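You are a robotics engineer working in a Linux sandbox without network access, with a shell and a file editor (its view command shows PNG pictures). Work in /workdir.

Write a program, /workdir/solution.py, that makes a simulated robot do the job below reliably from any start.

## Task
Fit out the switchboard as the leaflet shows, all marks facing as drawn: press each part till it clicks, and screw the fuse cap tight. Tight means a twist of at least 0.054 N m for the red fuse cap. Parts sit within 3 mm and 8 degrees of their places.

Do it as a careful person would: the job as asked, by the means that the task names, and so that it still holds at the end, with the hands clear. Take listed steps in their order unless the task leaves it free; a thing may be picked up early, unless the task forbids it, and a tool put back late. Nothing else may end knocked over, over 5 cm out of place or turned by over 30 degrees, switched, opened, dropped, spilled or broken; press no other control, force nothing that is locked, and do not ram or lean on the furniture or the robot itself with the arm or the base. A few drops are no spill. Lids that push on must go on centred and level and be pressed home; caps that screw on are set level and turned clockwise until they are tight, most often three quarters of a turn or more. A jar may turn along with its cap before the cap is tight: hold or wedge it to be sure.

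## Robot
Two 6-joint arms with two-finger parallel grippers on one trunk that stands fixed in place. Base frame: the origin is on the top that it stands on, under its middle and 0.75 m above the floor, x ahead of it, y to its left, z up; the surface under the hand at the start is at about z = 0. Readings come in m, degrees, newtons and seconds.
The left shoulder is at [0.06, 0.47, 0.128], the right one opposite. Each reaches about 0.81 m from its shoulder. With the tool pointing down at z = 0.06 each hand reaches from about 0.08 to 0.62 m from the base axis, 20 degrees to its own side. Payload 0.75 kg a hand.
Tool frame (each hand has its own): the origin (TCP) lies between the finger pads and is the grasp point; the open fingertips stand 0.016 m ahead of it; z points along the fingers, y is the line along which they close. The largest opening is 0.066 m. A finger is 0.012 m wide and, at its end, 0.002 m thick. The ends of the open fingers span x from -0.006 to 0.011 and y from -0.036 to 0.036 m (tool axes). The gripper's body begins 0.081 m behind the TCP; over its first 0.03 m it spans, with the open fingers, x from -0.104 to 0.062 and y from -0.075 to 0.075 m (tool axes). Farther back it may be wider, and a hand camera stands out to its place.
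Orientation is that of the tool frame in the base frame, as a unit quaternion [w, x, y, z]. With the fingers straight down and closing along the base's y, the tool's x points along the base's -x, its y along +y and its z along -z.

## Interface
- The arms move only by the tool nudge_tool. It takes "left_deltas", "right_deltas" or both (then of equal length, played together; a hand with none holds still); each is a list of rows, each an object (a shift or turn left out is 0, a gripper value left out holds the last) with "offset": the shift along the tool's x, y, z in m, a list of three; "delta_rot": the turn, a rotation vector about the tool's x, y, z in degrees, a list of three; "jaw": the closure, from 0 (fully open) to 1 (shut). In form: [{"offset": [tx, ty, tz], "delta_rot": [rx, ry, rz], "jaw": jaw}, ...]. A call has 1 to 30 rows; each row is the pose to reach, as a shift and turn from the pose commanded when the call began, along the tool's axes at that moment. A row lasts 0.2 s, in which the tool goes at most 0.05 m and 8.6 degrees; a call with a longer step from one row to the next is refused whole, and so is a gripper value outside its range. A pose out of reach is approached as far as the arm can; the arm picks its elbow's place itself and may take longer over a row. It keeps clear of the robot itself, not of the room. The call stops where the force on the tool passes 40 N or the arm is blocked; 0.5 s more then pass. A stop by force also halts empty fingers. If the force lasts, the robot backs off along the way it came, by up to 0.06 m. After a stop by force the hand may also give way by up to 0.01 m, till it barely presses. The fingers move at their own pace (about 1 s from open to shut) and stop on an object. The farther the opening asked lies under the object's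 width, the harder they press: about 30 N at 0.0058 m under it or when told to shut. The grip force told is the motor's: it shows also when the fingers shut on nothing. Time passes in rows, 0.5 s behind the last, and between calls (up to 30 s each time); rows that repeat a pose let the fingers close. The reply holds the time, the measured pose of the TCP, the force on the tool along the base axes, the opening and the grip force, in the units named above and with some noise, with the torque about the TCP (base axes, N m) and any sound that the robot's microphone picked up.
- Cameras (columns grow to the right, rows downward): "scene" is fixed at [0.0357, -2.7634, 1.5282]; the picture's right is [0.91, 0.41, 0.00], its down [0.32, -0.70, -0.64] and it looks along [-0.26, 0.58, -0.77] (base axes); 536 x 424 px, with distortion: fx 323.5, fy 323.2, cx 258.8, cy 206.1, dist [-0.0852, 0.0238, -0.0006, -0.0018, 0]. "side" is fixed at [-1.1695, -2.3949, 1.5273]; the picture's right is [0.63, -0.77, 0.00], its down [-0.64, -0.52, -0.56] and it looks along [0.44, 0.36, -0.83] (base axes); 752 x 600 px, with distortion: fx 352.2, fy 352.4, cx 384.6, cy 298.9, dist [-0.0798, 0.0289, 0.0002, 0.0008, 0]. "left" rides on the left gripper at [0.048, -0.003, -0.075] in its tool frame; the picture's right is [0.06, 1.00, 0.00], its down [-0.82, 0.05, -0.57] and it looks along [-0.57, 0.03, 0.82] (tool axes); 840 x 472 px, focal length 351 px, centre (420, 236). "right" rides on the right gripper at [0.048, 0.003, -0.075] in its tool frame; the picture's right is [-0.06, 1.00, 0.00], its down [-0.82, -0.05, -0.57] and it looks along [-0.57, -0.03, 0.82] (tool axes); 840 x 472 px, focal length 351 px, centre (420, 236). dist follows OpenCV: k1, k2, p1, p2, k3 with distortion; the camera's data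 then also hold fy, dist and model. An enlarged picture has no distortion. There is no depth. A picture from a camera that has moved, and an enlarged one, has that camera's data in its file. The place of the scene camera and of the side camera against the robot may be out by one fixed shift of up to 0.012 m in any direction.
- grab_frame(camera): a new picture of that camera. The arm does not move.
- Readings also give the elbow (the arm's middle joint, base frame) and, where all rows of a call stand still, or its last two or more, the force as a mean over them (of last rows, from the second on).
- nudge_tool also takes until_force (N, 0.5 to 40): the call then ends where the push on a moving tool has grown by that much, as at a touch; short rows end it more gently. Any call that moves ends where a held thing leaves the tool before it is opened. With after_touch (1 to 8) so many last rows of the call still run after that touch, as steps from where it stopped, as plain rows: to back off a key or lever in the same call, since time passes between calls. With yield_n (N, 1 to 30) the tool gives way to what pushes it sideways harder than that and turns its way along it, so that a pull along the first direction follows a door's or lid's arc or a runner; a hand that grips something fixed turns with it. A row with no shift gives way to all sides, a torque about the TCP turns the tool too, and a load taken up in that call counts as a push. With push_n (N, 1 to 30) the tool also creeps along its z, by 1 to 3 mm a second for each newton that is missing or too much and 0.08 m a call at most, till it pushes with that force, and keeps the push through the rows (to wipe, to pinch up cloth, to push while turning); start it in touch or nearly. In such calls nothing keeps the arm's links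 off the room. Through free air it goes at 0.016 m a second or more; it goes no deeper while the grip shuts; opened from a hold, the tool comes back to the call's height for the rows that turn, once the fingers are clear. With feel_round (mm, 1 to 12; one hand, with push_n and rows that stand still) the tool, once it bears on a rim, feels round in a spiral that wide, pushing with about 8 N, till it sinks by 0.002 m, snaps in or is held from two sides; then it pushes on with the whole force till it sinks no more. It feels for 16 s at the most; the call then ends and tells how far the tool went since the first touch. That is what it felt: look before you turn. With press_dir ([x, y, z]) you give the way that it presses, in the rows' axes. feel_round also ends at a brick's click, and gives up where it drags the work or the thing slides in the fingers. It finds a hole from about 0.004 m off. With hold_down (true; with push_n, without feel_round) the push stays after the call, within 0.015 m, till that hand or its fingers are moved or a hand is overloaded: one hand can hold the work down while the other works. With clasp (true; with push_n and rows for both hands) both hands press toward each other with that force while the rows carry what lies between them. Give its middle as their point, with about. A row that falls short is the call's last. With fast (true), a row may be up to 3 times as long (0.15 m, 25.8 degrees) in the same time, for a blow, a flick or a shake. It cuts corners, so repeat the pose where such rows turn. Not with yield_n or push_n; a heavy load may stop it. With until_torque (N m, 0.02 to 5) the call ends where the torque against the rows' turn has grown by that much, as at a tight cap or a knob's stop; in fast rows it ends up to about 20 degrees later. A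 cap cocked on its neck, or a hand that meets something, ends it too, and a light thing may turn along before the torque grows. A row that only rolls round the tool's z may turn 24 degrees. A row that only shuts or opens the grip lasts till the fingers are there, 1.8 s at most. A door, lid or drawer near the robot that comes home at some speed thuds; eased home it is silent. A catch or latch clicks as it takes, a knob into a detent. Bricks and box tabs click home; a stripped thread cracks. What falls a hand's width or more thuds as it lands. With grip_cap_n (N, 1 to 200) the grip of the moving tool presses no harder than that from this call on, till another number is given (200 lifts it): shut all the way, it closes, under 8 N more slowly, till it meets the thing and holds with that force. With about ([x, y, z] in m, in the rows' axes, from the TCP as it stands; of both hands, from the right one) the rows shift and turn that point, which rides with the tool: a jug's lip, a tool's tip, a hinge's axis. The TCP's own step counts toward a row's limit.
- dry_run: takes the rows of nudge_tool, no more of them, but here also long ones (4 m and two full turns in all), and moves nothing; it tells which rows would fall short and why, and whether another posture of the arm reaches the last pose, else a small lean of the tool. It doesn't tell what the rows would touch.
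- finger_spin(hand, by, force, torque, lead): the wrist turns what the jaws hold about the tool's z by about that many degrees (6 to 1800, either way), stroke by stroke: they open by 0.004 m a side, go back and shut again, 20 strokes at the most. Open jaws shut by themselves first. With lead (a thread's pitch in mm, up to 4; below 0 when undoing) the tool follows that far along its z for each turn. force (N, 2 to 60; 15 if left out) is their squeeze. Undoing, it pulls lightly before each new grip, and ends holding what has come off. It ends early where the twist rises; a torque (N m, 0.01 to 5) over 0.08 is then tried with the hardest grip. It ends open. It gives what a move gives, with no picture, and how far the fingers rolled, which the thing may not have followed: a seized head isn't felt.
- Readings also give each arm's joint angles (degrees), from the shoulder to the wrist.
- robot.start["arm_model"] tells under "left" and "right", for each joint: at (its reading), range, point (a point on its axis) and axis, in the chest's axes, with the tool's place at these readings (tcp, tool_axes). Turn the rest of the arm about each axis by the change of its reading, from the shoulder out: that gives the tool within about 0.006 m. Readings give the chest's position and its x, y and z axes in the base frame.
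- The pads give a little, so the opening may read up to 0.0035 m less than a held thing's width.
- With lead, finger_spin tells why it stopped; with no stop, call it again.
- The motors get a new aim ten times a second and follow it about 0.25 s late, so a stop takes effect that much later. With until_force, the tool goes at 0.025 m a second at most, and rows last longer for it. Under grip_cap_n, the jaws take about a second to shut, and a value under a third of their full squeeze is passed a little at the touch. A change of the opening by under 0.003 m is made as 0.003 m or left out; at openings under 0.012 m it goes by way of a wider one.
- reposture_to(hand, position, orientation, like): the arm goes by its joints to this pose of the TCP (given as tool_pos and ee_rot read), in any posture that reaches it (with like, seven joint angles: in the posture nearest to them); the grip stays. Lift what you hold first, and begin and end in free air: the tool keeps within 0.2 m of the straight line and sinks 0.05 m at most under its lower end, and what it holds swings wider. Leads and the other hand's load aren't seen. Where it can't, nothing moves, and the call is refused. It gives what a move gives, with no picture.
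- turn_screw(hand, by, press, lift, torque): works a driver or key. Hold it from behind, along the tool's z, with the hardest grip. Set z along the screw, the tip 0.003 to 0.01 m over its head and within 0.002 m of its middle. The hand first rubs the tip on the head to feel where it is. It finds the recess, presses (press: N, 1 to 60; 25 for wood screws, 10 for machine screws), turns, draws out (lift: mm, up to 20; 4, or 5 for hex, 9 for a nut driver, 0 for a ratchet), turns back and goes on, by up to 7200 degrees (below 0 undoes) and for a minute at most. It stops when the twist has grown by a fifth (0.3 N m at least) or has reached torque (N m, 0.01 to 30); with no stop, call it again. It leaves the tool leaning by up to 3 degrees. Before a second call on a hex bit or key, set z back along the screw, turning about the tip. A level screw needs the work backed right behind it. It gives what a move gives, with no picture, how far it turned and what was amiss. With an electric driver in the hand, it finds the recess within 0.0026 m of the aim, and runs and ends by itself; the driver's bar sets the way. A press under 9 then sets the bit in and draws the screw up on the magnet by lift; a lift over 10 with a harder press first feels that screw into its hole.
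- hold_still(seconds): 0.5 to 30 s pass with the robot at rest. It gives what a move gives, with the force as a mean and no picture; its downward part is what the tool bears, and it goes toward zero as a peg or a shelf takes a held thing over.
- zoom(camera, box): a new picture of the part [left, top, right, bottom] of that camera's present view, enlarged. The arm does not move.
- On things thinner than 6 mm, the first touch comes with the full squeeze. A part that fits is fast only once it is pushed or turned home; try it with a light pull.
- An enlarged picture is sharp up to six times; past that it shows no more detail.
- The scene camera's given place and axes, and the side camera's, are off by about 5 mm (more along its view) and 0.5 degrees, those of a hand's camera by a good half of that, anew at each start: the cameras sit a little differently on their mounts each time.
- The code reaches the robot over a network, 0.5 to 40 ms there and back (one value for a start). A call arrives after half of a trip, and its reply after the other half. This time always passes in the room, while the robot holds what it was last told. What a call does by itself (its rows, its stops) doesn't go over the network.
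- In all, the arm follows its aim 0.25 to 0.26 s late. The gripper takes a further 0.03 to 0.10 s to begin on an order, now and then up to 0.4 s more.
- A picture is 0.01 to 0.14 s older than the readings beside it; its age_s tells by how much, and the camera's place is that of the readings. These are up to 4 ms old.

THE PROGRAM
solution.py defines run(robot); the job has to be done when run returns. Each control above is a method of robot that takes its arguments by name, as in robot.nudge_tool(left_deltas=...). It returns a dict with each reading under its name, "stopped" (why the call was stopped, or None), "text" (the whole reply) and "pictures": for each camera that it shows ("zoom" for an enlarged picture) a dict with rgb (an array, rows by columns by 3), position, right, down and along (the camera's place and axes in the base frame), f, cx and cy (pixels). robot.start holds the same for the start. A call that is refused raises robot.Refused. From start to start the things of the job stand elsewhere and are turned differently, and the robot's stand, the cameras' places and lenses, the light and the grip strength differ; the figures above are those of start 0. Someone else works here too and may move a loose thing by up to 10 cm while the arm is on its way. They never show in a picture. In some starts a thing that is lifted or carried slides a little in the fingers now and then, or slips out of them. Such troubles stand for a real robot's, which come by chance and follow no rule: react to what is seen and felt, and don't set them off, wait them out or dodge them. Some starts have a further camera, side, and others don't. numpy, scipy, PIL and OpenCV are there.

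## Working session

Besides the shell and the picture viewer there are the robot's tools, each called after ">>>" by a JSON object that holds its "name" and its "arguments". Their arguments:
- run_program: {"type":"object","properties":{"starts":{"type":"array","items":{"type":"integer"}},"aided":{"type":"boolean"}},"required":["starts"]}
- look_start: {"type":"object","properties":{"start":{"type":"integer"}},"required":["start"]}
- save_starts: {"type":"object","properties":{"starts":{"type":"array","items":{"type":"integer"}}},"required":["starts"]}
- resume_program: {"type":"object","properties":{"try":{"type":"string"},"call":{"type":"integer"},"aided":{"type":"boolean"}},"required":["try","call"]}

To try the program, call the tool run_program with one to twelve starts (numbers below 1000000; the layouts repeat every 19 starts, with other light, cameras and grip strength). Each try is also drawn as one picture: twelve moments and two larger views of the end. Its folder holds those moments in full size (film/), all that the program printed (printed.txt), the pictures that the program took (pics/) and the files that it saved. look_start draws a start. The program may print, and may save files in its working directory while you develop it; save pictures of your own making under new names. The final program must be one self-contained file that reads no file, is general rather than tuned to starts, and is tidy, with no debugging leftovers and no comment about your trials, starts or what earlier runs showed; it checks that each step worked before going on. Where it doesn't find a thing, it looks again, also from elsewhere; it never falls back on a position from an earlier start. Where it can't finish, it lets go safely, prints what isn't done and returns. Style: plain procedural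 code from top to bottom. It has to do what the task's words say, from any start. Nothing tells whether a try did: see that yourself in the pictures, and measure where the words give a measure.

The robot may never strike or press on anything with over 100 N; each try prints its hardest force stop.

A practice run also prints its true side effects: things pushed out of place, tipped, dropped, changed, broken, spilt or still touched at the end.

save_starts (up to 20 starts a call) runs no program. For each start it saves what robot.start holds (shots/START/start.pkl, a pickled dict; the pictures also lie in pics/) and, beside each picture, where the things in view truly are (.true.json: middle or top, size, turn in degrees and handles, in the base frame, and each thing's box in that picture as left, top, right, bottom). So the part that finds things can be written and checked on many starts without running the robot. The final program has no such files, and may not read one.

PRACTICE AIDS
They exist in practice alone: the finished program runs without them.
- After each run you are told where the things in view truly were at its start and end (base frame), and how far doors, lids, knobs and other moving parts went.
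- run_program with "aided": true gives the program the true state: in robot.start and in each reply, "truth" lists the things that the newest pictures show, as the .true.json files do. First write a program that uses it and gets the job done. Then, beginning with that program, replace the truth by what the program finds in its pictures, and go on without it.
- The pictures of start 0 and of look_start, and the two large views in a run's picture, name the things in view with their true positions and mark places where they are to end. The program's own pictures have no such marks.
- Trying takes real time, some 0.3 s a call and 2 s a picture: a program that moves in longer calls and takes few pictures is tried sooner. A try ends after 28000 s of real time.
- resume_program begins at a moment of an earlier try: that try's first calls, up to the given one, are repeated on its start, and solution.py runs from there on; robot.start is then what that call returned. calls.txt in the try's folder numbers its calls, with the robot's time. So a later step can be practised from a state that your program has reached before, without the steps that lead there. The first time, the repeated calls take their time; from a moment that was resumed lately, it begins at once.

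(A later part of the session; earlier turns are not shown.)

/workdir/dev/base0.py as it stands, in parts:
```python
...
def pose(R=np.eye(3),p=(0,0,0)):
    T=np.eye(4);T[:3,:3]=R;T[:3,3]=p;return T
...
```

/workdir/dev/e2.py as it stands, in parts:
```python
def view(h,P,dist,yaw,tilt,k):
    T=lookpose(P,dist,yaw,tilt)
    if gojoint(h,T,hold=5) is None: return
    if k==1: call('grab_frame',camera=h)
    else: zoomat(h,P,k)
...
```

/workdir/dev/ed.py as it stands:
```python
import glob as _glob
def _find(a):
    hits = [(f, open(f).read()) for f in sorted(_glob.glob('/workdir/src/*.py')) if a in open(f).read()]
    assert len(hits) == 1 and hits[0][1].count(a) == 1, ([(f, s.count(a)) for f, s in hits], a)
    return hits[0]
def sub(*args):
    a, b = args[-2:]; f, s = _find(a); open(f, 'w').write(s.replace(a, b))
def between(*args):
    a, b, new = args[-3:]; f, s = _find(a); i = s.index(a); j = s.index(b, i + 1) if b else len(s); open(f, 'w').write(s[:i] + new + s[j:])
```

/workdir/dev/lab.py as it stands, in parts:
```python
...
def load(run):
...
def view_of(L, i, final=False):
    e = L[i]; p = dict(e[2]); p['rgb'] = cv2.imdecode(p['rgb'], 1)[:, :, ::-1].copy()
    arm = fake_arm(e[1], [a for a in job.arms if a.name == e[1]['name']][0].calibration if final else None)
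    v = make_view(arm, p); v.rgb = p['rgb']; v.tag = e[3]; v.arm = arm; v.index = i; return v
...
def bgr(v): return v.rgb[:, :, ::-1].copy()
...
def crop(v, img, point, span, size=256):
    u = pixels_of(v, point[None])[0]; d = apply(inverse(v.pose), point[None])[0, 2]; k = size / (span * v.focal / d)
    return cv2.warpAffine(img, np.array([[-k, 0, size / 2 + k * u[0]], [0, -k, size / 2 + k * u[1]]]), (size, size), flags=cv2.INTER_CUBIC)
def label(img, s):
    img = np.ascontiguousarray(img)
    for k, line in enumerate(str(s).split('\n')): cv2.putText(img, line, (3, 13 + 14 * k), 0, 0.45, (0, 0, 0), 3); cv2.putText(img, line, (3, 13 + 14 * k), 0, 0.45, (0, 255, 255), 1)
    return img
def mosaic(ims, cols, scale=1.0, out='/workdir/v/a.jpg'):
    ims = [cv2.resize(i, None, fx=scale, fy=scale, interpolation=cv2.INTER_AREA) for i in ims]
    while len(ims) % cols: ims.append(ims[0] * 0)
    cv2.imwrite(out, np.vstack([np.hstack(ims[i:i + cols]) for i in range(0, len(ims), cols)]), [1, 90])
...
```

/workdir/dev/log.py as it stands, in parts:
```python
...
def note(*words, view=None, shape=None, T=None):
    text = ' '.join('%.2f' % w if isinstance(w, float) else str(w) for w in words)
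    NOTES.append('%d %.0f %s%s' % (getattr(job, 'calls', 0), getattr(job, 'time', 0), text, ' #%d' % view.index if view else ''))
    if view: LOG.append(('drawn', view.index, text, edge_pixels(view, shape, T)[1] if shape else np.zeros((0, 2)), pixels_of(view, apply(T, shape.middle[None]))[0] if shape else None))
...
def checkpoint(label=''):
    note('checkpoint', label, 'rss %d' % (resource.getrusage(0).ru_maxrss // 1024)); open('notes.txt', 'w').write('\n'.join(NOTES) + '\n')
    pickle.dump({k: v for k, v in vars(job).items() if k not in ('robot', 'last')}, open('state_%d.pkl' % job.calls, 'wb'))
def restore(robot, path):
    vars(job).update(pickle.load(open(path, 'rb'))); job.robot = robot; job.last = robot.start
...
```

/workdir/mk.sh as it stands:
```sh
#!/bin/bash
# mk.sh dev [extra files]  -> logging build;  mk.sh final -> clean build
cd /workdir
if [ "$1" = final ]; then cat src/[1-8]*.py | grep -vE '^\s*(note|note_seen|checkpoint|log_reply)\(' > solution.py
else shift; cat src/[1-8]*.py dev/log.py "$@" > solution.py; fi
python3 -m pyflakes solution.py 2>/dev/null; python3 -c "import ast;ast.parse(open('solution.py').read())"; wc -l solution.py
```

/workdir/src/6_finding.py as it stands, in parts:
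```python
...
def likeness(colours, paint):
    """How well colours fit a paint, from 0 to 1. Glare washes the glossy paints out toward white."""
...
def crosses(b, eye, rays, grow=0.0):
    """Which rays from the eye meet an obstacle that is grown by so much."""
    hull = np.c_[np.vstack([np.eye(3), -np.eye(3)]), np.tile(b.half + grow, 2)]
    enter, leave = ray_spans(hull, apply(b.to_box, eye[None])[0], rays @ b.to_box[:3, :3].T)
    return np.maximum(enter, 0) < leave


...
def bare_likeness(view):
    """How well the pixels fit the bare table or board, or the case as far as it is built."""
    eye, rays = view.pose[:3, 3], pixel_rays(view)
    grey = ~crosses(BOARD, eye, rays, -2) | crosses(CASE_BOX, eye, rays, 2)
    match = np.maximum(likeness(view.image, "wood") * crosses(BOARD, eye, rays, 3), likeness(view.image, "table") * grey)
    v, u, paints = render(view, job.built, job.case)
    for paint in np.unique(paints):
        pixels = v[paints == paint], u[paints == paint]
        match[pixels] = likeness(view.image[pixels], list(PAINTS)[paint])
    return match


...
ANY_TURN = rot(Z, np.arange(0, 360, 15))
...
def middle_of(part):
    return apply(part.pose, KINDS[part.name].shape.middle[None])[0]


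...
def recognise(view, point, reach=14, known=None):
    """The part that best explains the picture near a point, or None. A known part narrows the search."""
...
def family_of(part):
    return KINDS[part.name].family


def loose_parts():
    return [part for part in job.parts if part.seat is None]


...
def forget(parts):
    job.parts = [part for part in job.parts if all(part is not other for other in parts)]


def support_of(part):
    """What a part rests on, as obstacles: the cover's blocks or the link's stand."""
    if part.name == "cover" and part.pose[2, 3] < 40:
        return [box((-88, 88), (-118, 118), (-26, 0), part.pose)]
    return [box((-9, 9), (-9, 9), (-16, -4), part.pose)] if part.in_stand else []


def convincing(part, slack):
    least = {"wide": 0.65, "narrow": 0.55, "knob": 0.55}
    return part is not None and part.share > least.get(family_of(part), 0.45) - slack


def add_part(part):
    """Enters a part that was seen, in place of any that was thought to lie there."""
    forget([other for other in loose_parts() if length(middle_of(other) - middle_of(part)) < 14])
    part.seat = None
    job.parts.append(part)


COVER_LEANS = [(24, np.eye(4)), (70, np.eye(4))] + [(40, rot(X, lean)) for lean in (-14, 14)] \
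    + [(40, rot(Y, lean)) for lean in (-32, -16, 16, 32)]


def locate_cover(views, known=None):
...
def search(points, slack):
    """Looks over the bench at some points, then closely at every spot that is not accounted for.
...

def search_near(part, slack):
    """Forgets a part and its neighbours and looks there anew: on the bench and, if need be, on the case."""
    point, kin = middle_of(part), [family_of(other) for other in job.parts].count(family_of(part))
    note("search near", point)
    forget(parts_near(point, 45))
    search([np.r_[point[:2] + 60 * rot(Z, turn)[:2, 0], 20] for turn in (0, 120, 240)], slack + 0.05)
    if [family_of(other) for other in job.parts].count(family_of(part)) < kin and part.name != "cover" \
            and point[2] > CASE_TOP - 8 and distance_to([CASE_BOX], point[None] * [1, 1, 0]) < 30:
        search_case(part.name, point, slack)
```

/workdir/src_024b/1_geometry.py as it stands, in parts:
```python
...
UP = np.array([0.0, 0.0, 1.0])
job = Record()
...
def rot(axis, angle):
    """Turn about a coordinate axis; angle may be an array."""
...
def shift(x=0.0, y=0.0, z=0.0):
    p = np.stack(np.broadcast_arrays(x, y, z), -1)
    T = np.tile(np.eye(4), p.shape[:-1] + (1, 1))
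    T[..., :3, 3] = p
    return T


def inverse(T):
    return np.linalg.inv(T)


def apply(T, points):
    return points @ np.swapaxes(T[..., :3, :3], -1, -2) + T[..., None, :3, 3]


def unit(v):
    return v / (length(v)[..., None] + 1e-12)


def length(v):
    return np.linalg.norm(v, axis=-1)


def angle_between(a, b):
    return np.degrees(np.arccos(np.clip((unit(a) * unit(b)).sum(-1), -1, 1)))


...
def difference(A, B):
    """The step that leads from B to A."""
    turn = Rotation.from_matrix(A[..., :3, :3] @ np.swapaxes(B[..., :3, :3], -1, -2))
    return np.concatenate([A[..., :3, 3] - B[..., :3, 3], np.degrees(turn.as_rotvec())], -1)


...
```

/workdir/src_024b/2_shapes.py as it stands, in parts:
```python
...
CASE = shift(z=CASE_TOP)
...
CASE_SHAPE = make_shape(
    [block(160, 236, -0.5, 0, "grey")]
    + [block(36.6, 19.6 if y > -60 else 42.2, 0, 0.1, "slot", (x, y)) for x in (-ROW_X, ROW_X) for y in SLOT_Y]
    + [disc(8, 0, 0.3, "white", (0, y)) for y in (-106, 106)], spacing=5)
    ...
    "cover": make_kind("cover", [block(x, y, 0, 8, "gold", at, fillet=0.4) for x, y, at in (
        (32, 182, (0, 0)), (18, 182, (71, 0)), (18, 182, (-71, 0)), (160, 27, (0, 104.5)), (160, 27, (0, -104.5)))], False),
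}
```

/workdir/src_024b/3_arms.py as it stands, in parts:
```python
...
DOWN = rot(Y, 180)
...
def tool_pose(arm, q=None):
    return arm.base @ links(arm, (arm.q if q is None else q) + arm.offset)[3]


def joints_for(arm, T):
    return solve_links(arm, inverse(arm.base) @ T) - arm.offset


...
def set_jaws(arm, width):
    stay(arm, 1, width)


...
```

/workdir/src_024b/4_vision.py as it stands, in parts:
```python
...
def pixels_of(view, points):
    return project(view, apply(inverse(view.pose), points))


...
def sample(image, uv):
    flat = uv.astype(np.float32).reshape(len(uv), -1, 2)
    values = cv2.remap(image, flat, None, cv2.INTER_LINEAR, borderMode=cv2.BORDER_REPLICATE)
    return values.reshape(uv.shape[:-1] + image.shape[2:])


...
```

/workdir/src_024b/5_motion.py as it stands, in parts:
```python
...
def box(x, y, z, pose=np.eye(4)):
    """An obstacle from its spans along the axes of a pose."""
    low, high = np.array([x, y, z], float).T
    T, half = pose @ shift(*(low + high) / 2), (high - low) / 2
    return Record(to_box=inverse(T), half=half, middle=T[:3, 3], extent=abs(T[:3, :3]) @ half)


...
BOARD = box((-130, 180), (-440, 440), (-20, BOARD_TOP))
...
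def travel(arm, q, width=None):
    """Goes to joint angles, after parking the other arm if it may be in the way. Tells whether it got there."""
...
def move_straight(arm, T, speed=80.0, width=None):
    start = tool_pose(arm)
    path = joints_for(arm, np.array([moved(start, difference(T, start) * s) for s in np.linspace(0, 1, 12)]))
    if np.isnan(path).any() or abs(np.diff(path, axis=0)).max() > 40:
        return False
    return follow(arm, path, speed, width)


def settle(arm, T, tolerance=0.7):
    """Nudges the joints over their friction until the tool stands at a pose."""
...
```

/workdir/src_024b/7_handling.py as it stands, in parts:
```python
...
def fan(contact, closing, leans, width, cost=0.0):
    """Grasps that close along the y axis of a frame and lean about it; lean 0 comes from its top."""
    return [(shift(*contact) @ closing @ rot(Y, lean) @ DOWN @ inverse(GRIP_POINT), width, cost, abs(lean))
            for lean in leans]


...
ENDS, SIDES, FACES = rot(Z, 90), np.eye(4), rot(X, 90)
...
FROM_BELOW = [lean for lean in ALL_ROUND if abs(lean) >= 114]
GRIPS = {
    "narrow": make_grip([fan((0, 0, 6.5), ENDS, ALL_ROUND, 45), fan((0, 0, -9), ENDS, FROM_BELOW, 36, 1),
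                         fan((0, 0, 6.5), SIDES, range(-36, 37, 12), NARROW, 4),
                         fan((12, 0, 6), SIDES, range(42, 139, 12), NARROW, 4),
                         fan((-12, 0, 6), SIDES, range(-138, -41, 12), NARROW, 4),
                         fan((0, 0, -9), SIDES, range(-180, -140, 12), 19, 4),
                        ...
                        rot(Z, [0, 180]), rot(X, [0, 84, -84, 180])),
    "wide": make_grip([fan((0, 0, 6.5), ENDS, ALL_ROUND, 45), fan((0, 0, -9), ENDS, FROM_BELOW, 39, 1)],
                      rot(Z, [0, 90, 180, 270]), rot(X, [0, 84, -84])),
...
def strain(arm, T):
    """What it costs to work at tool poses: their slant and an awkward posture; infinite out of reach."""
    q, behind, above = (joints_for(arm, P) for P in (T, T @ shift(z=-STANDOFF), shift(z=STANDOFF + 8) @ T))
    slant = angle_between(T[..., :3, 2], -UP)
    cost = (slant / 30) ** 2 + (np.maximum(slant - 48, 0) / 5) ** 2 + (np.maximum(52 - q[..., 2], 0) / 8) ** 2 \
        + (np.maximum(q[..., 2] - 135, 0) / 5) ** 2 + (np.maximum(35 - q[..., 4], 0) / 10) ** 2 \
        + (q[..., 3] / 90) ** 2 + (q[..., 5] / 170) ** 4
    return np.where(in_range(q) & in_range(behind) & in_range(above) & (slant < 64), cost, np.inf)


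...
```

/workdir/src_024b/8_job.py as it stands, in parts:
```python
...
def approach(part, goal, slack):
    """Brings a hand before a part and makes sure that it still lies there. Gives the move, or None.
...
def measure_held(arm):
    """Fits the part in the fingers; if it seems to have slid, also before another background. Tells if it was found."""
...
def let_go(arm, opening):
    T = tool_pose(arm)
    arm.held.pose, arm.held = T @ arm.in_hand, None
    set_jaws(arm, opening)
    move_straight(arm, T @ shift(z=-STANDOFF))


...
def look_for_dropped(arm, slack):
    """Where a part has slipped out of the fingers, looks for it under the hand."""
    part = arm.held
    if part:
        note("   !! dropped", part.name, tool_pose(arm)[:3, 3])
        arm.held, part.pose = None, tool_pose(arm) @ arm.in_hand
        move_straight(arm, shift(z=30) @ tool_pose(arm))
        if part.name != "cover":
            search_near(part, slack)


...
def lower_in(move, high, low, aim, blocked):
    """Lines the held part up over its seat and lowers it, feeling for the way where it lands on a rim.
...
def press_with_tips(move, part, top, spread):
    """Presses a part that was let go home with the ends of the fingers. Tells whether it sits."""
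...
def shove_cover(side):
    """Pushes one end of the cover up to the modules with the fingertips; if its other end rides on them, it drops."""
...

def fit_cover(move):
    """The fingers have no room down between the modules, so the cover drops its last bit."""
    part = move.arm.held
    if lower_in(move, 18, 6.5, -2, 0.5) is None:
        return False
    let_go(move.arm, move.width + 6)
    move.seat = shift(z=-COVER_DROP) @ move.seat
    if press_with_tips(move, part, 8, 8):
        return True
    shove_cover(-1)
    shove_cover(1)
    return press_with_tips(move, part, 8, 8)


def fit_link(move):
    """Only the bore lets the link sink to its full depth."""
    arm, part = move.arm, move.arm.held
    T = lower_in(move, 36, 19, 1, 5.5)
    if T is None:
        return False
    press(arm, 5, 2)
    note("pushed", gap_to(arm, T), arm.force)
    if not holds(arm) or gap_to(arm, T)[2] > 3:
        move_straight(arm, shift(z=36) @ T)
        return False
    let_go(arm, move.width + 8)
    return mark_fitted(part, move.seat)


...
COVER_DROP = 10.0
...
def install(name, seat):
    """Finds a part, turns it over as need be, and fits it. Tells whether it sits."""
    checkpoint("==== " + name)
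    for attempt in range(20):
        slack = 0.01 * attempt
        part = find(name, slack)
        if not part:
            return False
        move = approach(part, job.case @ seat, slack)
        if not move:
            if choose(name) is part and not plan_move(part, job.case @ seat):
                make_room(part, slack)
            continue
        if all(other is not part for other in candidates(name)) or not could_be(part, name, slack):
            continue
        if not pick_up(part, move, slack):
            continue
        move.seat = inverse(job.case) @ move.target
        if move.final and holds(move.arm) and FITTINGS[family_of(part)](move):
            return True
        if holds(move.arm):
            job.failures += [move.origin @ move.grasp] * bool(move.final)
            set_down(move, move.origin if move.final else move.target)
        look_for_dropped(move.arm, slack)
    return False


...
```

```bash
cd /workdir && grep -n -i "regulator\|checkpoint\|searching" runs/024_start130/notes.txt | cut -c1-130 | head -50
```

```text
33:103 194 found regulator [150.3 117.   31.6] t0 d9.2 0.84 e780 [192] #133
37:110 213 checkpoint sweep 0: 18 parts rss 302
39:145 275 checkpoint sweep 1: 18 parts rss 310
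42:185 348 clue regulator [149.9 117.6  42.6] t21 d23.7 0.33 e499 [8] #222
43:185 348 checkpoint sweep 2: 18 parts rss 315
46:223 419 checkpoint sweep 3: 18 parts rss 318
47:223 419 checkpoint ==== white switch rss 318
69:271 512 checkpoint ==== white switch rss 318
85:305 581 checkpoint ==== white switch rss 318
101:344 656 checkpoint ==== white switch rss 318
126:406 781 checkpoint ==== white switch rss 318
148:451 873 checkpoint ==== white switch rss 318
164:482 932 checkpoint ==== regulator rss 318
165:482 932    !! searching bench for regulator
184:554 1068 on case regulator [ 41.4 -68.8  59.4] t14 d101.4 0.87 e16 [70] #648
202:588 1127    !! searching bench for regulator
213:643 1252 found regulator [150.4 117.6  31.9] t0 d8.4 0.81 e769 [174] #764
215:645 1259 plan regulator left 45 59.00 False
216:647 1266 review regulator [150.5 117.2  31.5] t0 d0.5 0.83 e799 [303] #770
221:657 1285 plan regulator right 45 59.00 True
222:660 1294 review regulator [-168.8  -10.1   19.2] t0 d0.5 0.79 e308 [345] #785
230:685 1332 checkpoint ==== lamp rss 327
252:732 1425 checkpoint ==== fuse holder rss 327
269:769 1506 checkpoint ==== blank rss 327
286:801 1562 checkpoint ==== bell push rss 327
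303:838 1632 checkpoint ==== charging port rss 327
321:873 1704 checkpoint ==== red switch rss 327
337:912 1778 checkpoint ==== outlet rss 327
348:939 1825 checkpoint ==== cover rss 327
359:969 1873 checkpoint ==== fuse link rss 327
374:996 1915 checkpoint ==== fuse cap rss 327
403:1058 2055 checkpoint ==== knob rss 327
```

```bash
cd /workdir && sed -n 20,47p runs/024_start130/notes.txt | cut -c1-120; sed -n 164,214p runs/024_start130/notes.txt | grep -v nothing | cut -c1-120; python3 - <<'E'
import re,glob,collections
D=collections.defaultdict(list)
for f in glob.glob('/workdir/runs/02[234]_*/notes.txt'):
    for l in open(f):
        m=re.search(r'(found|clue|review) knob \[.*?\] t(\d+) d[\d.]+ ([\d.]+) e(-?\d+)',l)
        if m: D[round(int(m[2])/30)*30].append((float(m[3]),int(m[4])))
for k in sorted(D): print(k,len(D[k]),' '.join('%.2f/%d'%x for x in sorted(D[k])[:26]))
E
python3 dev/show.py 024_start130 133 222 648 764
```

```text
75 126 found fuse link [-70.  174.9  27.9] t0 d5.1 0.53 e59 [] #92
77 130 found knob [-177.9  107.8    7.9] t180 d0.3 0.76 e156 [] #95
79 135 found lamp [-123.1  -94.8   22.4] t84 d7.5 0.84 e489 [66] #98
82 146 found blank [-113.2 -159.9   22. ] t84 d3.8 0.75 e454 [60] #102
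84 150 found white switch [ -97.7 -249.1   22.9] t84 d1.1 0.81 e514 [21] #105
86 154 found white switch [-100.8 -324.1   22.9] t84 d2.3 0.83 e506 [34] #108
88 158 found charging port [-126.7 -402.7   22.5] t84 d10.5 0.76 e293 [231] #111
90 163 found white switch [  17.5 -342.3   22.2] t84 d5.0 0.79 e562 [65] #114
92 166 found bell push [  70.6 -333.4   22.2] t84 d2.0 0.81 e509 [44] #117
94 171 found white switch [  50.  -250.    22.8] t84 d0.1 0.80 e510 [28] #120
96 174 found red switch [  45.4 -177.8   22.7] t84 d0.6 0.80 e496 [18] #123
98 180 found white switch [ 141.3 -199.2   22.5] t84 d1.1 0.82 e514 [23] #126
100 184 found outlet [146.  -48.8  26.8] t0 d0.8 0.91 e767 [133] #129
103 194 found regulator [150.3 117.   31.6] t0 d9.2 0.84 e780 [192] #133
105 200 found fuse cap [-114.6  371.5   21.6] t90 d4.6 0.64 e120 [] #136
108 209 found white switch [ 161.8 -382.5   21.9] t84 d2.3 0.74 e482 [62] #140
110 213 found fuse holder [  95.6 -428.6   22.4] t90 d6.6 0.74 e369 [35] #143
110 213 checkpoint sweep 0: 18 parts rss 302
145 275 found blank [149.5 128.3  27.3] t8 d24.3 0.54 e386 [1] #179
145 275 checkpoint sweep 1: 18 parts rss 310
181 340 clue nothing [-44. 138.  20.] #216
183 344 clue nothing [146. 152.  20.] #219
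185 348 clue regulator [149.9 117.6  42.6] t21 d23.7 0.33 e499 [8] #222
185 348 checkpoint sweep 2: 18 parts rss 315
221 415 clue nothing [146. 154.  20.] #259
223 419 clue nothing [150.  94.  20.] #262
223 419 checkpoint sweep 3: 18 parts rss 318
223 419 checkpoint ==== white switch rss 318
482 932 checkpoint ==== regulator rss 318
482 932    !! searching bench for regulator
517 995 clue white switch [151.7 105.3  29. ] t0 d11.3 0.46 e348 [1] #593
554 1068 on case regulator [ 41.4 -68.8  59.4] t14 d101.4 0.87 e16 [70] #648
588 1127    !! searching bench for regulator
621 1176 found cover [ 59.9 285.1  25.7] 0.72
623 1193 found fuse link [-70.4 175.4  28. ] t0 d4.6 0.60 e79 [] #735
625 1197 found knob [-177.8  107.5    7.9] t180 d1.9 0.62 e180 [] #738
627 1202 found lamp [-123.   -95.2   22. ] t84 d3.3 0.74 e498 [71] #741
629 1208 found blank [-113.3 -160.7   22.6] t85 d3.8 0.77 e471 [58] #744
632 1219 found red switch [  45.9 -177.4   22.2] t84 d2.4 0.71 e500 [16] #748
634 1225 found bell push [  70.4 -333.2   22.3] t84 d1.9 0.70 e496 [26] #751
636 1229 found fuse holder [  96.2 -428.2   22.4] t90 d6.5 0.65 e301 [65] #754
638 1234 found charging port [-125.  -403.8   20.1] t74 d6.3 0.72 e381 [222] #757
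640 1242 found outlet [144.3 -50.2  26.3] t0 d2.7 0.80 e774 [122] #760
643 1252 found regulator [150.4 117.6  31.9] t0 d8.4 0.81 e769 [174] #764
645 1259 found fuse cap [-114.9  371.6   21.7] t90 d3.2 0.61 e130 [] #767
0 37 0.56/173 0.61/180 0.62/189 0.63/212 0.64/189 0.65/193 0.65/217 0.65/218 0.66/185 0.66/210 0.66/237 0.69/182 0.70/189 0.70/195 0.70/203 0.70/214 0.71/215 0.71/219 0.72/209 0.72/223 0.74/182 0.75/199 0.75/206 0.76/185 0.76/210 0.77/196
30 23 0.59/178 0.60/182 0.60/182 0.61/176 0.62/186 0.63/175 0.63/186 0.63/188 0.64/174 0.64/182 0.64/185 0.64/189 0.65/182 0.66/188 0.67/185 0.67/188 0.67/203 0.72/210 0.72/212 0.76/209 0.76/210 0.77/209 0.78/222
90 44 0.37/128 0.38/94 0.38/129 0.38/144 0.38/146 0.38/146 0.38/147 0.38/148 0.39/120 0.39/146 0.40/128 0.40/133 0.40/133 0.40/150 0.41/108 0.41/108 0.41/124 0.41/129 0.41/130 0.41/132 0.41/133 0.41/133 0.41/133 0.41/148 0.42/99 0.42/106
180 3 0.62/180 0.71/216 0.76/156
```

View /workdir/v/a.jpg

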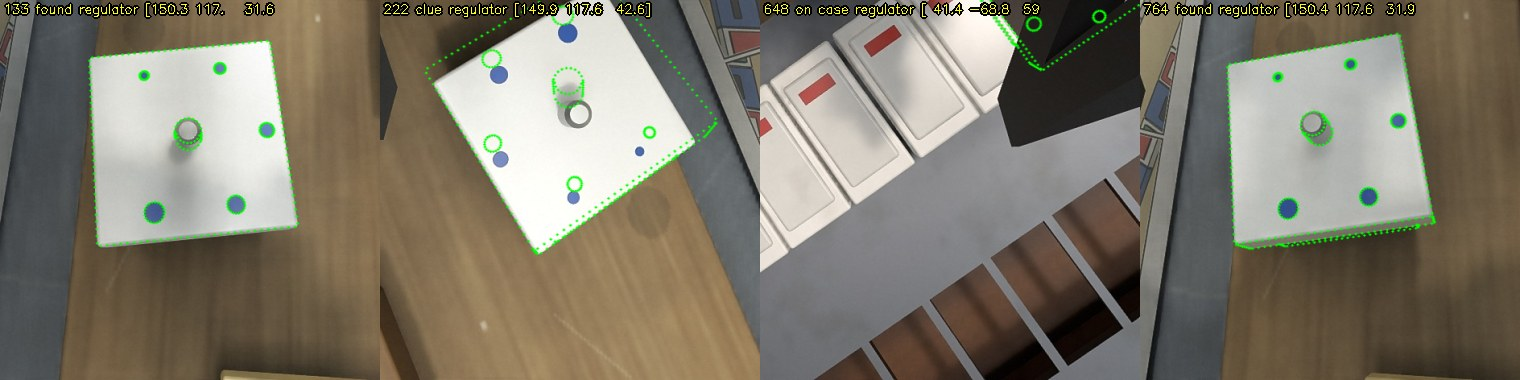

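```bash
cd /workdir && python3 - <<'E'
exec(open('dev/ed.py').read())
between('def support_of(part):','COVER_LEANS =','''def support_of(part):
    """What a part rests on, as obstacles: the cover's blocks or the link's stand."""
    if part.name == "cover" and 20 < part.pose[2, 3] < 32 and angle_between(part.pose[:3, 2], UP) < 3:
        return [box((-88, 88), (-118, 118), (-26, 0), part.pose)]
    return [box((-9, 9), (-9, 9), (-16, -4), part.pose)] if part.in_stand else []


def convincing(part, slack):
    least = {"wide": 0.65, "narrow": 0.55, "knob": 0.37}
    return part is not None and part.share > least.get(family_of(part), 0.45) - slack


def add_part(part):
    """Enters a part that was seen in place of any that was thought to lie there, unless that one was far clearer."""
    rivals = [other for other in loose_parts() if length(middle_of(other) - middle_of(part)) < 14
              and "cover" not in (part.name, other.name)]
    if all(other.share < part.share + 0.15 for other in rivals):
        forget(rivals)
        part.seat = None
        job.parts.append(part)


''')
sub('fan((0, 0, -9), ENDS, FROM_BELOW, 36, 1)','fan((0, 0, -11.5), ENDS, FROM_BELOW, 36, 1)')
sub('fan((0, 0, -9), ENDS, FROM_BELOW, 39, 1)','fan((0, 0, -11.5), ENDS, FROM_BELOW, 39, 1)')
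sub('(np.maximum(q[..., 2] - 135, 0) / 5) ** 2','(np.maximum(q[..., 2] - 131, 0) / 3) ** 2')
sub('''        if part.name != "cover":
            search_near(part, slack)
''','''        search_near(part, slack)
''')
between('def fit_cover(move):','def fit_link(move):','''def seat_cover(move, part):
    """Presses home the cover that lies round the modules; if one end rides on them, it is shoved off first."""
    move.seat = shift(z=-COVER_DROP) @ move.seat
    if press_with_tips(move, part, 8, 8):
        return True
    shove_cover(-1)
    shove_cover(1)
    return press_with_tips(move, part, 8, 8)


def fit_cover(move):
    """The fingers have no room down between the modules, so the cover drops its last bit."""
    part = move.arm.held
    if lower_in(move, 18, 6.5, -2, 0.5) is None:
        return False
    let_go(move.arm, move.width + 6)
    return seat_cover(move, part)


def has_sunk_in(part):
    """Whether a part is the cover and has got in between the modules, where it can't be gripped."""
    steps = difference(part.pose @ GRIPS["cover"].turns, job.case)
    return part.name == "cover" and (abs(steps) < [4, 25, 11, 8, 8, 4]).all(1).any()


def pressing_move(seat):
    """The hand, and the turn of it, that press on the middle of the case most easily."""
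    moves = [Record(arm=arm, grasp=rot(Z, turn) @ DOWN, seat=seat) for arm in job.arms for turn in (-90, 90)]
    return min(moves, key=lambda move: strain(move.arm, job.case @ seat @ move.grasp))


''')
sub('''        move = approach(part, job.case @ seat, slack)
        if not move:''','''        if has_sunk_in(part):
            if seat_cover(pressing_move(seat), part):
                return True
            search_near(part, slack)
            continue
        move = approach(part, job.case @ seat, slack)
        if not move:''')
E
awk 'length>120 {print FILENAME":"FNR": "length}' src/*.py; sed -n 1,12p runs/024_start120/calls.txt; grep -n "==== cover" runs/024_start12[0-3]/notes.txt; sed -n '/^7[0-9][0-9]/p' runs/024_start120/calls.txt | head -3 | cut -c1-150
```

```text
src/2_shapes.py:104: 124
src/6_finding.py:37: 121
1 0.8 s reposture_to
2 3.9 s nudge_tool
3 4.6 s reposture_to
4 7.9 s nudge_tool
5 7.9 s grab_frame
6 10.0 s nudge_tool
7 10.0 s grab_frame
8 13.1 s nudge_tool
9 13.1 s grab_frame
10 16.7 s nudge_tool
11 16.7 s grab_frame
12 20.9 s nudge_tool
runs/024_start120/notes.txt:304:702 1371 checkpoint ==== cover rss 313
runs/024_start121/notes.txt:294:752 1431 checkpoint ==== cover rss 311
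runs/024_start122/notes.txt:326:792 1564 checkpoint ==== cover rss 308
runs/024_start123/notes.txt:305:728 1360 checkpoint ==== cover rss 308
700 1368.1 s nudge_tool
701 1368.9 s reposture_to
702 1370.8 s nudge_tool
```

```bash
cd /workdir && python3 - <<'E'
exec(open('dev/ed.py').read())
sub('''        (32, 182, (0, 0)), (18, 182, (71, 0)), (18, 182, (-71, 0)), (160, 27, (0, 104.5)), (160, 27, (0, -104.5)))], False),''',
'''        (32, 182, (0, 0)), (18, 182, (71, 0)), (18, 182, (-71, 0)),
        (160, 27, (0, 104.5)), (160, 27, (0, -104.5)))], False),''')
sub('''    match = np.maximum(likeness(view.image, "wood") * crosses(BOARD, eye, rays, 3), likeness(view.image, "table") * grey)
''','''    wood = crosses(BOARD, eye, rays, 3)
    match = np.maximum(likeness(view.image, "wood") * wood, likeness(view.image, "table") * grey)
''')
E
cat > dev/x10.py <<'E'


# stress test: drops the cover along its way (resume at the cover's checkpoint)
STATE = '/workdir/runs/024_start120/state_702.pkl'
DROPS = [(55, 262, 75, 2), (42, 205, 105, 3), (30, 140, 112, -4), (12, 55, 112, 4), (-20, 30, 110, -3), (4, 12, 98, 1), (0, 3, 84, 0), (0, 0, 84, 0)]
_lower_in = lower_in
def lower_in(move, high, low, aim, blocked):
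    arm = move.arm
    if arm.held.name != 'cover' or not DROPS: return _lower_in(move, high, low, aim, blocked)
    x, y, z, yaw = DROPS.pop(0)
    T = shift(x, y, z - 66) @ rot(Z, yaw) @ job.case @ move.seat @ inverse(arm.in_hand)
    travel(arm, joints_for(arm, T)); measure_held(arm)
    T = shift(x, y, z - 66) @ rot(Z, yaw) @ job.case @ move.seat @ inverse(arm.in_hand); move_straight(arm, T); settle(arm, T)
    note('   !! INJECT drop', (tool_pose(arm) @ arm.in_hand)[:3, 3]); checkpoint('drop')
    set_jaws(arm, arm.width + 8); arm.grip = 200
    return None
def _run(robot):
    restore(robot, STATE); job.calls = 702
    for k in range(3):
        if install(*job.steps[0]): del job.steps[0]; break
    while job.steps and install(*job.steps[0]): del job.steps[0]
    print(job.steps, DROPS)
E
./mk.sh dev dev/x10.py
```

```text
1924 solution.py
```

>>> {"name": "resume_program", "arguments": {"try": "024_start120", "call": 702}}

```text
start 120: the program ran to its end; ended at 2348 s after 459 calls; force stops 0; side effects: none; picture: runs/025_start120/film.png
truly, at the start (base frame, m): ceramic fuse link middle [0.264, 0.285, 0.028], turned -90.0 degrees; white switch middle [0.183, -0.037, 0.017], turned -178.0 degrees; white switch middle [0.186, -0.121, 0.016], turned 167.0 degrees; white switch middle [0.502, -0.223, 0.023], turned 37.0 degrees; white switch middle [0.408, -0.125, 0.023], turned -82.0 degrees; white switch middle [0.473, -0.093, 0.023], turned 14.0 degrees; white switch middle [0.298, -0.134, 0.023], turned -80.0 degrees; fan regulator middle [0.467, 0.133, 0.032], turned -22.0 degrees; orange pilot lamp middle [0.509, -0.298, 0.023], turned -145.0 degrees; black fuse holder middle [0.343, -0.258, 0.023], turned 27.0 degrees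; grey blank middle [0.275, -0.321, 0.023], turned -23.0 degrees; green bell push middle [0.27, -0.049, 0.023], turned -155.0 degrees; blue charging port middle [0.437, -0.314, 0.023], turned -15.0 degrees; red switch middle [0.335, -0.058, 0.023], turned 8.0 degrees; three-pin outlet middle [0.46, 0.029, 0.027], turned 55.0 degrees; gold cover frame middle [0.394, 0.395, 0.03], turned -90.0 degrees
truly, at the end (base frame, m): white switch middle [0.374, 0.188, 0.055], turned -90.0 degrees; white switch middle [0.374, 0.075, 0.055], turned -90.0 degrees; white switch middle [0.374, 0.098, 0.055], turned -90.0 degrees; white switch middle [0.374, 0.121, 0.056], turned -90.0 degrees; white switch middle [0.374, 0.166, 0.056], turned -90.0 degrees; white switch middle [0.374, 0.143, 0.055], turned -90.0 degrees; fan regulator middle [0.374, 0.042, 0.058], turned -90.0 degrees; orange pilot lamp middle [0.296, 0.188, 0.053], turned -90.0 degrees; black fuse holder middle [0.295, 0.166, 0.057], turned -92.0 degrees; grey blank middle [0.296, 0.143, 0.054], turned 90.0 degrees; green bell push middle [0.296, 0.121, 0.055], turned -90.0 degrees; blue charging port middle [0.296, 0.098, 0.054], turned -90.0 degrees; red switch middle [0.296, 0.075, 0.055], turned -90.0 degrees; gold cover frame middle [0.335, 0.109, 0.06], turned -90.0 degrees; red fuse cap middle [0.295, 0.166, 0.08], turned 16.0 degrees; blue regulator knob middle [0.374, 0.042, 0.076], turned -89.0 degrees
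[] [(0, 0, 84, 0)]
```

```bash
cd /workdir; grep -vE "checkpoint|in hand|gripped" runs/025_start120/notes.txt | cut -c1-125 | head -130
```

```text
702 1371 plan cover left 32 46.00 True
704 1374 review cover [ 60.7 284.5  28.9] t0 d0.5 0.67 e147 [] #1
707 1381 at grasp [ 0.2 -0.5 -0.6] [ 2.  -0.5 -0.3]
715 1390    !! INJECT drop [ 55.  261.6  74.3]
716 1391    !! dropped cover [ 55.2 258.5  94.3]
717 1393 search near [ 55.1 261.9  78.3]
723 1401 found cover [ 55.2 261.3  19.3] 0.62
723 1401 plan cover left 32 46.00 True
725 1412 review cover [ 54.8 261.4  23.6] t4 d0.5 0.66 e154 [] #24
728 1418 at grasp [-0.1 -0.4 -0.1] [-0.9 -0.6 -0.4]
734 1426    !! INJECT drop [ 41.3 204.7 103.9]
735 1427    !! dropped cover [ 41.3 201.4 124.1]
736 1429 search near [ 41.1 204.2 107.8]
742 1437 found cover [ 43.1 208.9  35.8] 0.73
744 1446 clue nothing [-60. 132.  20.] #45
744 1446 plan cover left 32 46.00 True
746 1452 review cover [ 42.6 208.9  39.9] t12 d0.9 0.62 e126 [] #48
748 1457 at grasp [-0.3  0.8  0. ] [ 0.3  0.6 -0.8]
755 1466    !! INJECT drop [ 29.8 139.  111.7]
756 1467    !! dropped cover [ 29.  139.4 132.2]
757 1469 search near [ 28.9 139.9 115.4]
763 1477 found cover [ 30.5 137.6  52. ] 0.62
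765 1487 clue nothing [ 102. -174.   20.] #69
767 1491 clue nothing [ 106. -130.   20.] #72
767 1491 plan cover left 32 46.00 True
769 1497 review nothing [ 30.6 139.   55.7] #75
771 1502 review cover [ 30.7 139.1  55.8] t20 d0.2 0.68 e296 [] #78
771 1502 plan cover left 32 46.00 True
774 1512 at grasp [-0.8  0.5 -0.4] [-0.5  0.5 -0.7]
779 1518    !! INJECT drop [ 11.2  54.2 111.4]
780 1519    !! dropped cover [ 11.2  52.7 132. ]
781 1521 search near [ 10.9  54.  115.3]
787 1529 found cover [16.1 55.  69.6] 0.55
787 1529 plan cover left 32 46.00 True
789 1540 review cover [16.1 55.1 73.9] t2 d0.0 0.56 e55 [] #98
793 1547 at grasp [-0.4 -0.1  0.7] [ 0.3 -0.2 -1.1]
803 1560    !! INJECT drop [-20.5  30.  110.1]
804 1560    !! dropped cover [-20.5  28.1 131.2]
805 1562 search near [-20.2  29.6 114.1]
811 1570 found cover [-13.6  29.   71.1] 0.57
813 1580 clue nothing [ 108. -162.   20.] #124
815 1584 clue nothing [ 110. -196.   20.] #127
817 1588 clue nothing [ 110. -128.   20.] #130
817 1588 plan cover left 32 46.00 True
819 1593 review cover [-13.2  29.3  75.4] t4 d0.6 0.60 e106 [] #133
822 1600 at grasp [-0.3 -0.1  0.1] [ 0.1  0.3 -0.2]
834 1614    !! INJECT drop [ 3.8 10.5 97.8]
835 1615    !! dropped cover [  2.9  10.4 118.8]
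836 1616 search near [  2.8  11.7 102. ]
844 1634 clue nothing [108. -72.  20.] #160
847 1644 clue nothing [ 106. -110.   20.] #164
850 1653 clue nothing [98. 20. 20.] #168
852 1658 clue nothing [ 96. -22.  20.] #171
854 1663 clue nothing [ 98. 128.  20.] #174
856 1666 clue nothing [ 34. 144.  20.] #177
858 1670 clue nothing [ 72. 146.  20.] #180
860 1673 clue nothing [-50. 146.  20.] #183
862 1676 clue nothing [-82. 148.  20.] #186
864 1679 clue nothing [ -8. 144.  20.] #189
864 1679    !! searching bench for cover
898 1726 found cover [ 2.8 12.6 67.9] 0.57
898 1726 plan cover left 32 46.00 True
900 1760 review cover [  2.4 -15.1  72. ] t0 d27.7 0.49 e41 [] #226
900 1760 plan cover left 32 46.00 True
902 1763 review cover [ 2.2 11.5 72.1] t0 d26.5 0.65 e74 [] #229
902 1763 plan cover left 32 46.00 True
904 1765 review nothing [ 2.2 11.5 72.1] #232
906 1771 review cover [ 1.8 12.7 72.4] t0 d1.3 0.63 e71 [] #235
906 1771 plan cover left 32 46.00 True
911 1782 at grasp [-0.  -0.7  0.5] [-1.4 -0.9  0. ]
918 1791    !! INJECT drop [-0.5  2.8 83.8]
919 1792    !! dropped cover [ -0.4   0.9 105.4]
920 1794 search near [-0.7  3.1 87.9]
928 1812 clue nothing [-106.  -30.   20.] #259
930 1815 clue nothing [-106.   28.   20.] #262
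932 1818 clue nothing [-112. -104.   20.] #265
932 1818    !! searching bench for cover
966 1866 found cover [ 0.6  4.2 62.5] 0.52
968 1902 tips [-0.4  0.4  6.4] [-2.7  3.1  1.5]
969 1905 pressed [-0.4  0.6  5.9] [-2.2  2.7 32.3] 0
974 1913 tips [0.3 0.3 6.4] [-0.1  0.8  4.6]
975 1916 pressed [0.2 0.6 6. ] [-2.7  3.6 30.2] 0
980 1924 tips [ 0.7 -0.2  6.4] [ 1.2 -1.7  6.2]
981 1928 pressed [0.6 0.4 5.8] [-1.9  3.  32. ] 0
989 1945    !! shoved -1 [ 0.6 -1.8  1. ] [-2.3 -4.4 -0.2]
995 1962    !! shoved 1 [-0.4  2.5 -0.8] [-1.5  2.8 -0.7]
999 1973 tips [0.4 0.6 3.8] [-0.7 -0.1  0.9]
1000 1977 pressed [ 0.1  1.4 -0.7] [-1.2  3.  31.7] 1
1002 1980 plan fuse link left 6 20.00 True
1004 1983 review fuse link [-70.  174.7  28. ] t0 d0.2 0.59 e80 [] #338
1004 1983 plan fuse link left 6 20.00 True
1008 1991 at grasp [ 0.2  0.2 -0.3] [-0.7  0.7 -0.3]
1015 1998 case [ 0.6 -1.2 -0.1 -0.1  0.   0. ] 0.47 #352
1019 2004 hover [ 0.2  0.  -0.2] [ 1.1 -0.6 -0.4] [-54.    8.8 100.8   1.1  68.6   2.9]
1020 2006 down [ 0.3 -0.3  0.5] [ 0.7 -1.9  0. ]
1021 2008 pushed [ 0.7 -0.7 -2.8] [-1.8 -0.3  3.5]
1024 2012 plan fuse cap left 20 34.00 False
1026 2021 review fuse cap [-143.6  202.9   14.2] t117 d1.7 0.53 e66 [] #364
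1026 2021 plan fuse cap left 20 34.00 False
1028 2030 review fuse cap [-142.1  201.7   14.6] t121 d1.9 0.44 e69 [] #367
1028 2030 plan fuse cap left 20 34.00 False
1031 2041 at grasp [-0.1  0.2 -0.8] [ 0.5 -1.8 -1.8]
1045 2061 set down [ 0.4 -1.2  4. ] [-1.6  6.3  2.9] 17.60
1047 2064 plan fuse cap right 20 34.00 False
1050 2076 review nothing [ -54.2 -271.5   30.6] #392
1052 2080 review fuse cap [ -49.8 -281.8   21.7] t90 d11.2 0.75 e141 [] #395
1052 2080 plan fuse cap right 20 34.00 False
1056 2096 at grasp [-0.4 -0.5 -0.6] [-0.7 -0.2 -0.5]
1061 2108 set down [0.4 0.5 0.8] [ 0.3 -0.4 -0.3] 18.40
1063 2111 plan fuse cap left 20 34.00 True
1066 2122 review fuse cap [-170.8 -114.1   12. ] t180 d1.4 0.62 e130 [] #411
1066 2122 plan fuse cap right 20 34.00 False
1069 2136 review fuse cap [-170.6 -112.9   12.3] t0 d1.2 0.58 e129 [] #415
1069 2136 plan fuse cap left 20 34.00 True
1072 2148 review fuse cap [-170.1 -113.4   11.9] t180 d0.7 0.59 e131 [] #419
1072 2148 plan fuse cap right 20 34.00 False
1075 2162 review fuse cap [-170.3 -113.3   12. ] t0 d0.2 0.67 e141 [] #423
1075 2162 plan fuse cap left 20 34.00 True
1078 2174 review fuse cap [-170.9 -114.1   12.3] t0 d0.9 0.64 e142 [] #427
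1078 2174 plan fuse cap left 20 34.00 True
1083 2184 at grasp [0.5 0.7 0.6] [ 0.1  3.4 -0.4]
1088 2189 case [ 0.8 -1.3 -0.  -0.   0.   0. ] 0.48 #439
1090 2193 hover [0.  0.4 0.6] [-1.8  1.9 -1.1] [-54.2   8.7 100.    1.6  69.9   2.5]
1091 2195 down [-0.2  0.2 -0.1] [1.2 0.  3.8]
1092 2197 pushed [-0.1  0.2 -0.2] [-1.3  1.3  6.1]
1094 2203 turned 143.93  [-7. -8.  7.] [ 0.1  0.5 -2.9] 17.90 95.96
1101 2228 turned 143.91  [-15. -13.   7.] [ 1.3 -1.7 -0.7] 17.80 95.76
1109 2257 turned 143.46  [ 2.  4. 27.] [ 1.6 -2.2  0.1] 17.80 94.42
1110 2259 twist 162.49 [ 8.  2. 27.] [ 0.9 -2.7 -0.1] 18.40
1112 2262 plan knob left 28 42.00 False
```

```bash
cd /workdir && python3 dev/show.py 025_start120 411 415 419 423 427 364 367 395 raw && cp v/a.jpg v/b.jpg && python3 dev/show.py 025_start120 98 226 229 232 235 75 full
```

```text
(no output)
```

View /workdir/v/b.jpg

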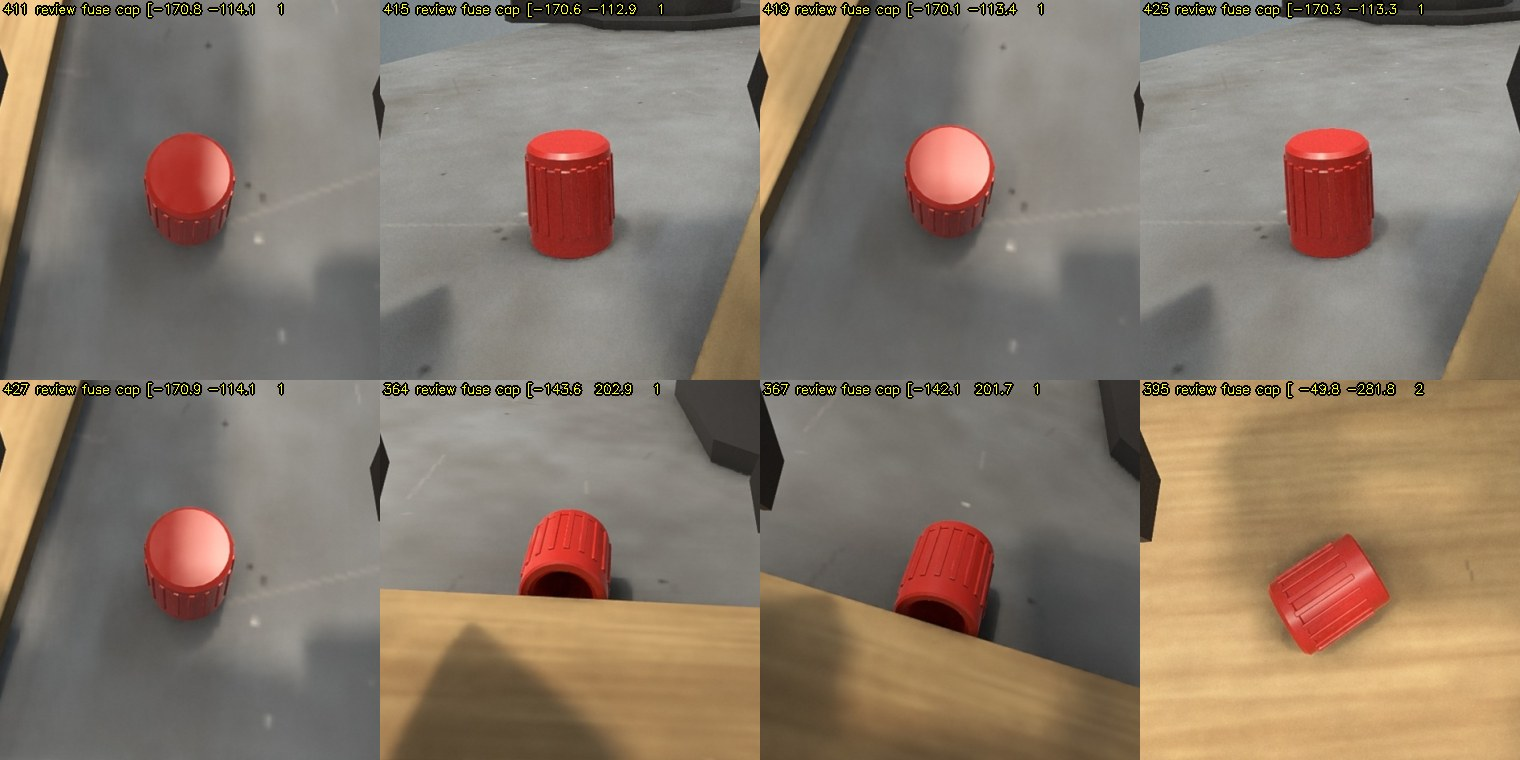

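View /workdir/v/a.jpg

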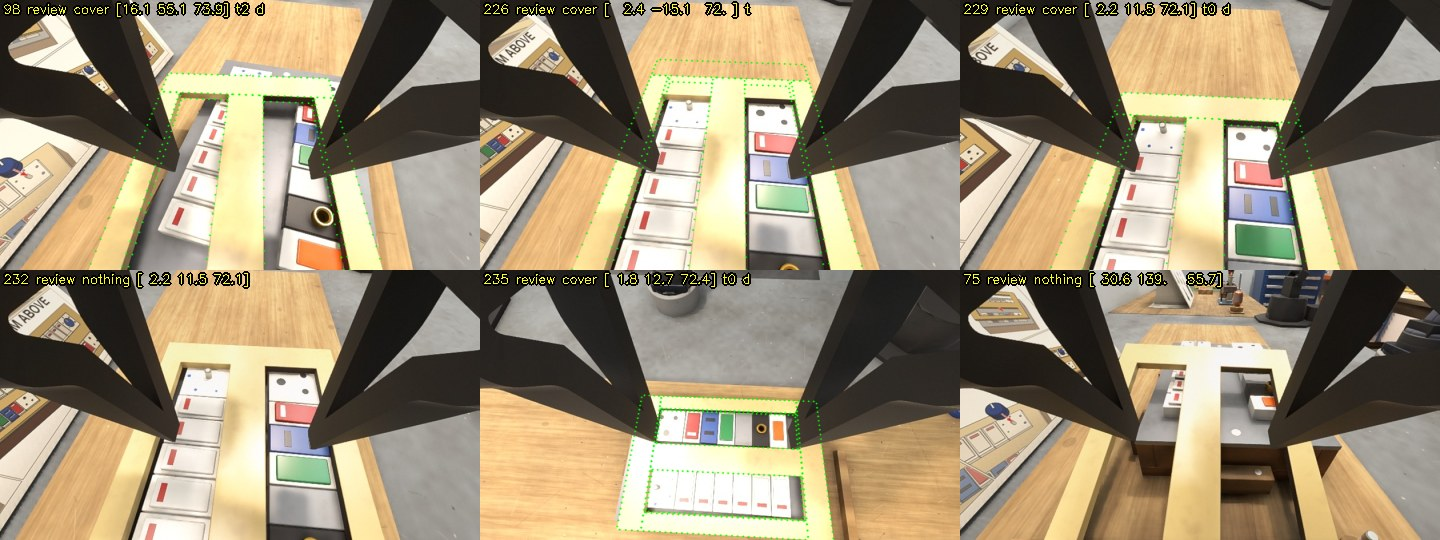

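```bash
cd /workdir && cat > dev/k5.py <<'E'
exec(open('/workdir/dev/lab.py').read())
import re
from multiprocessing import Pool
def one(run):
    try: L=load(run) if not run.startswith('025') else None
    except Exception as e: return []
    if L is None: load('024_start120'); L=pickle.load(open(f'/workdir/runs/{run}/log.pkl','rb'))
    job.parts=[]; job.built=CASE_SHAPE; job.case=CASE; out=[]
    for l in open(f'/workdir/runs/{run}/notes.txt'):
        m=re.search(r'(found|review) fuse cap \[(.*?)\].*#(\d+)',l)
        if not m: continue
        v=view_of(L,int(m[3])); pt=np.array(m[2].split(),float)
        known=Record(name='fuse cap',pose=shift(*pt)@shift(z=-12),flat=True,rivals=[],doubts={'fuse cap':0})
        p=recognise(v,pt,6,known)
        if not p: continue
        T=p.pose; eye=apply(inverse(T),v.pose[:3,3][None])[0]; end=24*UP*(eye[2]>12); c=abs(unit(eye-end)[2])
        if c<0.18: continue
        R=np.arange(0,10.01,0.25); rings=apply(T,end+ANY_TURN[:,:3,0]*R[:,None,None]); prof=sample(v.image,pixels_of(v,rings))
        out.append((run,int(m[3]),c,eye[2]>12,prof,crop(v,bgr(v),apply(T,end[None])[0],30,84)))
    return out
runs=[r.split('/')[-2] for r in sorted(glob.glob('/workdir/runs/02[1-5]_*/log.pkl'))]
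with Pool(2) as P: D=sum(P.map(one,runs),[])
pickle.dump(D,open('/workdir/v/caps.pkl','wb')); print(len(D))
E
export OMP_NUM_THREADS=1 OPENBLAS_NUM_THREADS=1; time timeout 560 python3 dev/k5.py && cat > dev/k6.py <<'E'
exec(open('/workdir/dev/lab.py').read())
D=pickle.load(open('/workdir/v/caps.pkl','rb')); rows=[]
for run,i,c,top,prof,im in D:
    m=np.log(prof.mean(-1)+5); r=np.log(prof[...,0]+5)
    old=np.median(abs(m[32]-m[18])); red=np.median(r[31]-r[18]); dark=np.median(r[26:34].max(0)-r[12:26].min(0))
    rows.append((dark,label(im.copy(),'%.2f\n%.2f\n\n\n%.2f'%(dark,red,old))))
rows.sort(key=lambda r:r[0]); mosaic([r[1] for r in rows],17)
E
python3 dev/k6.py
```

```text
77
real	0m18.593s
user	0m32.143s
sys	0m1.383s
```

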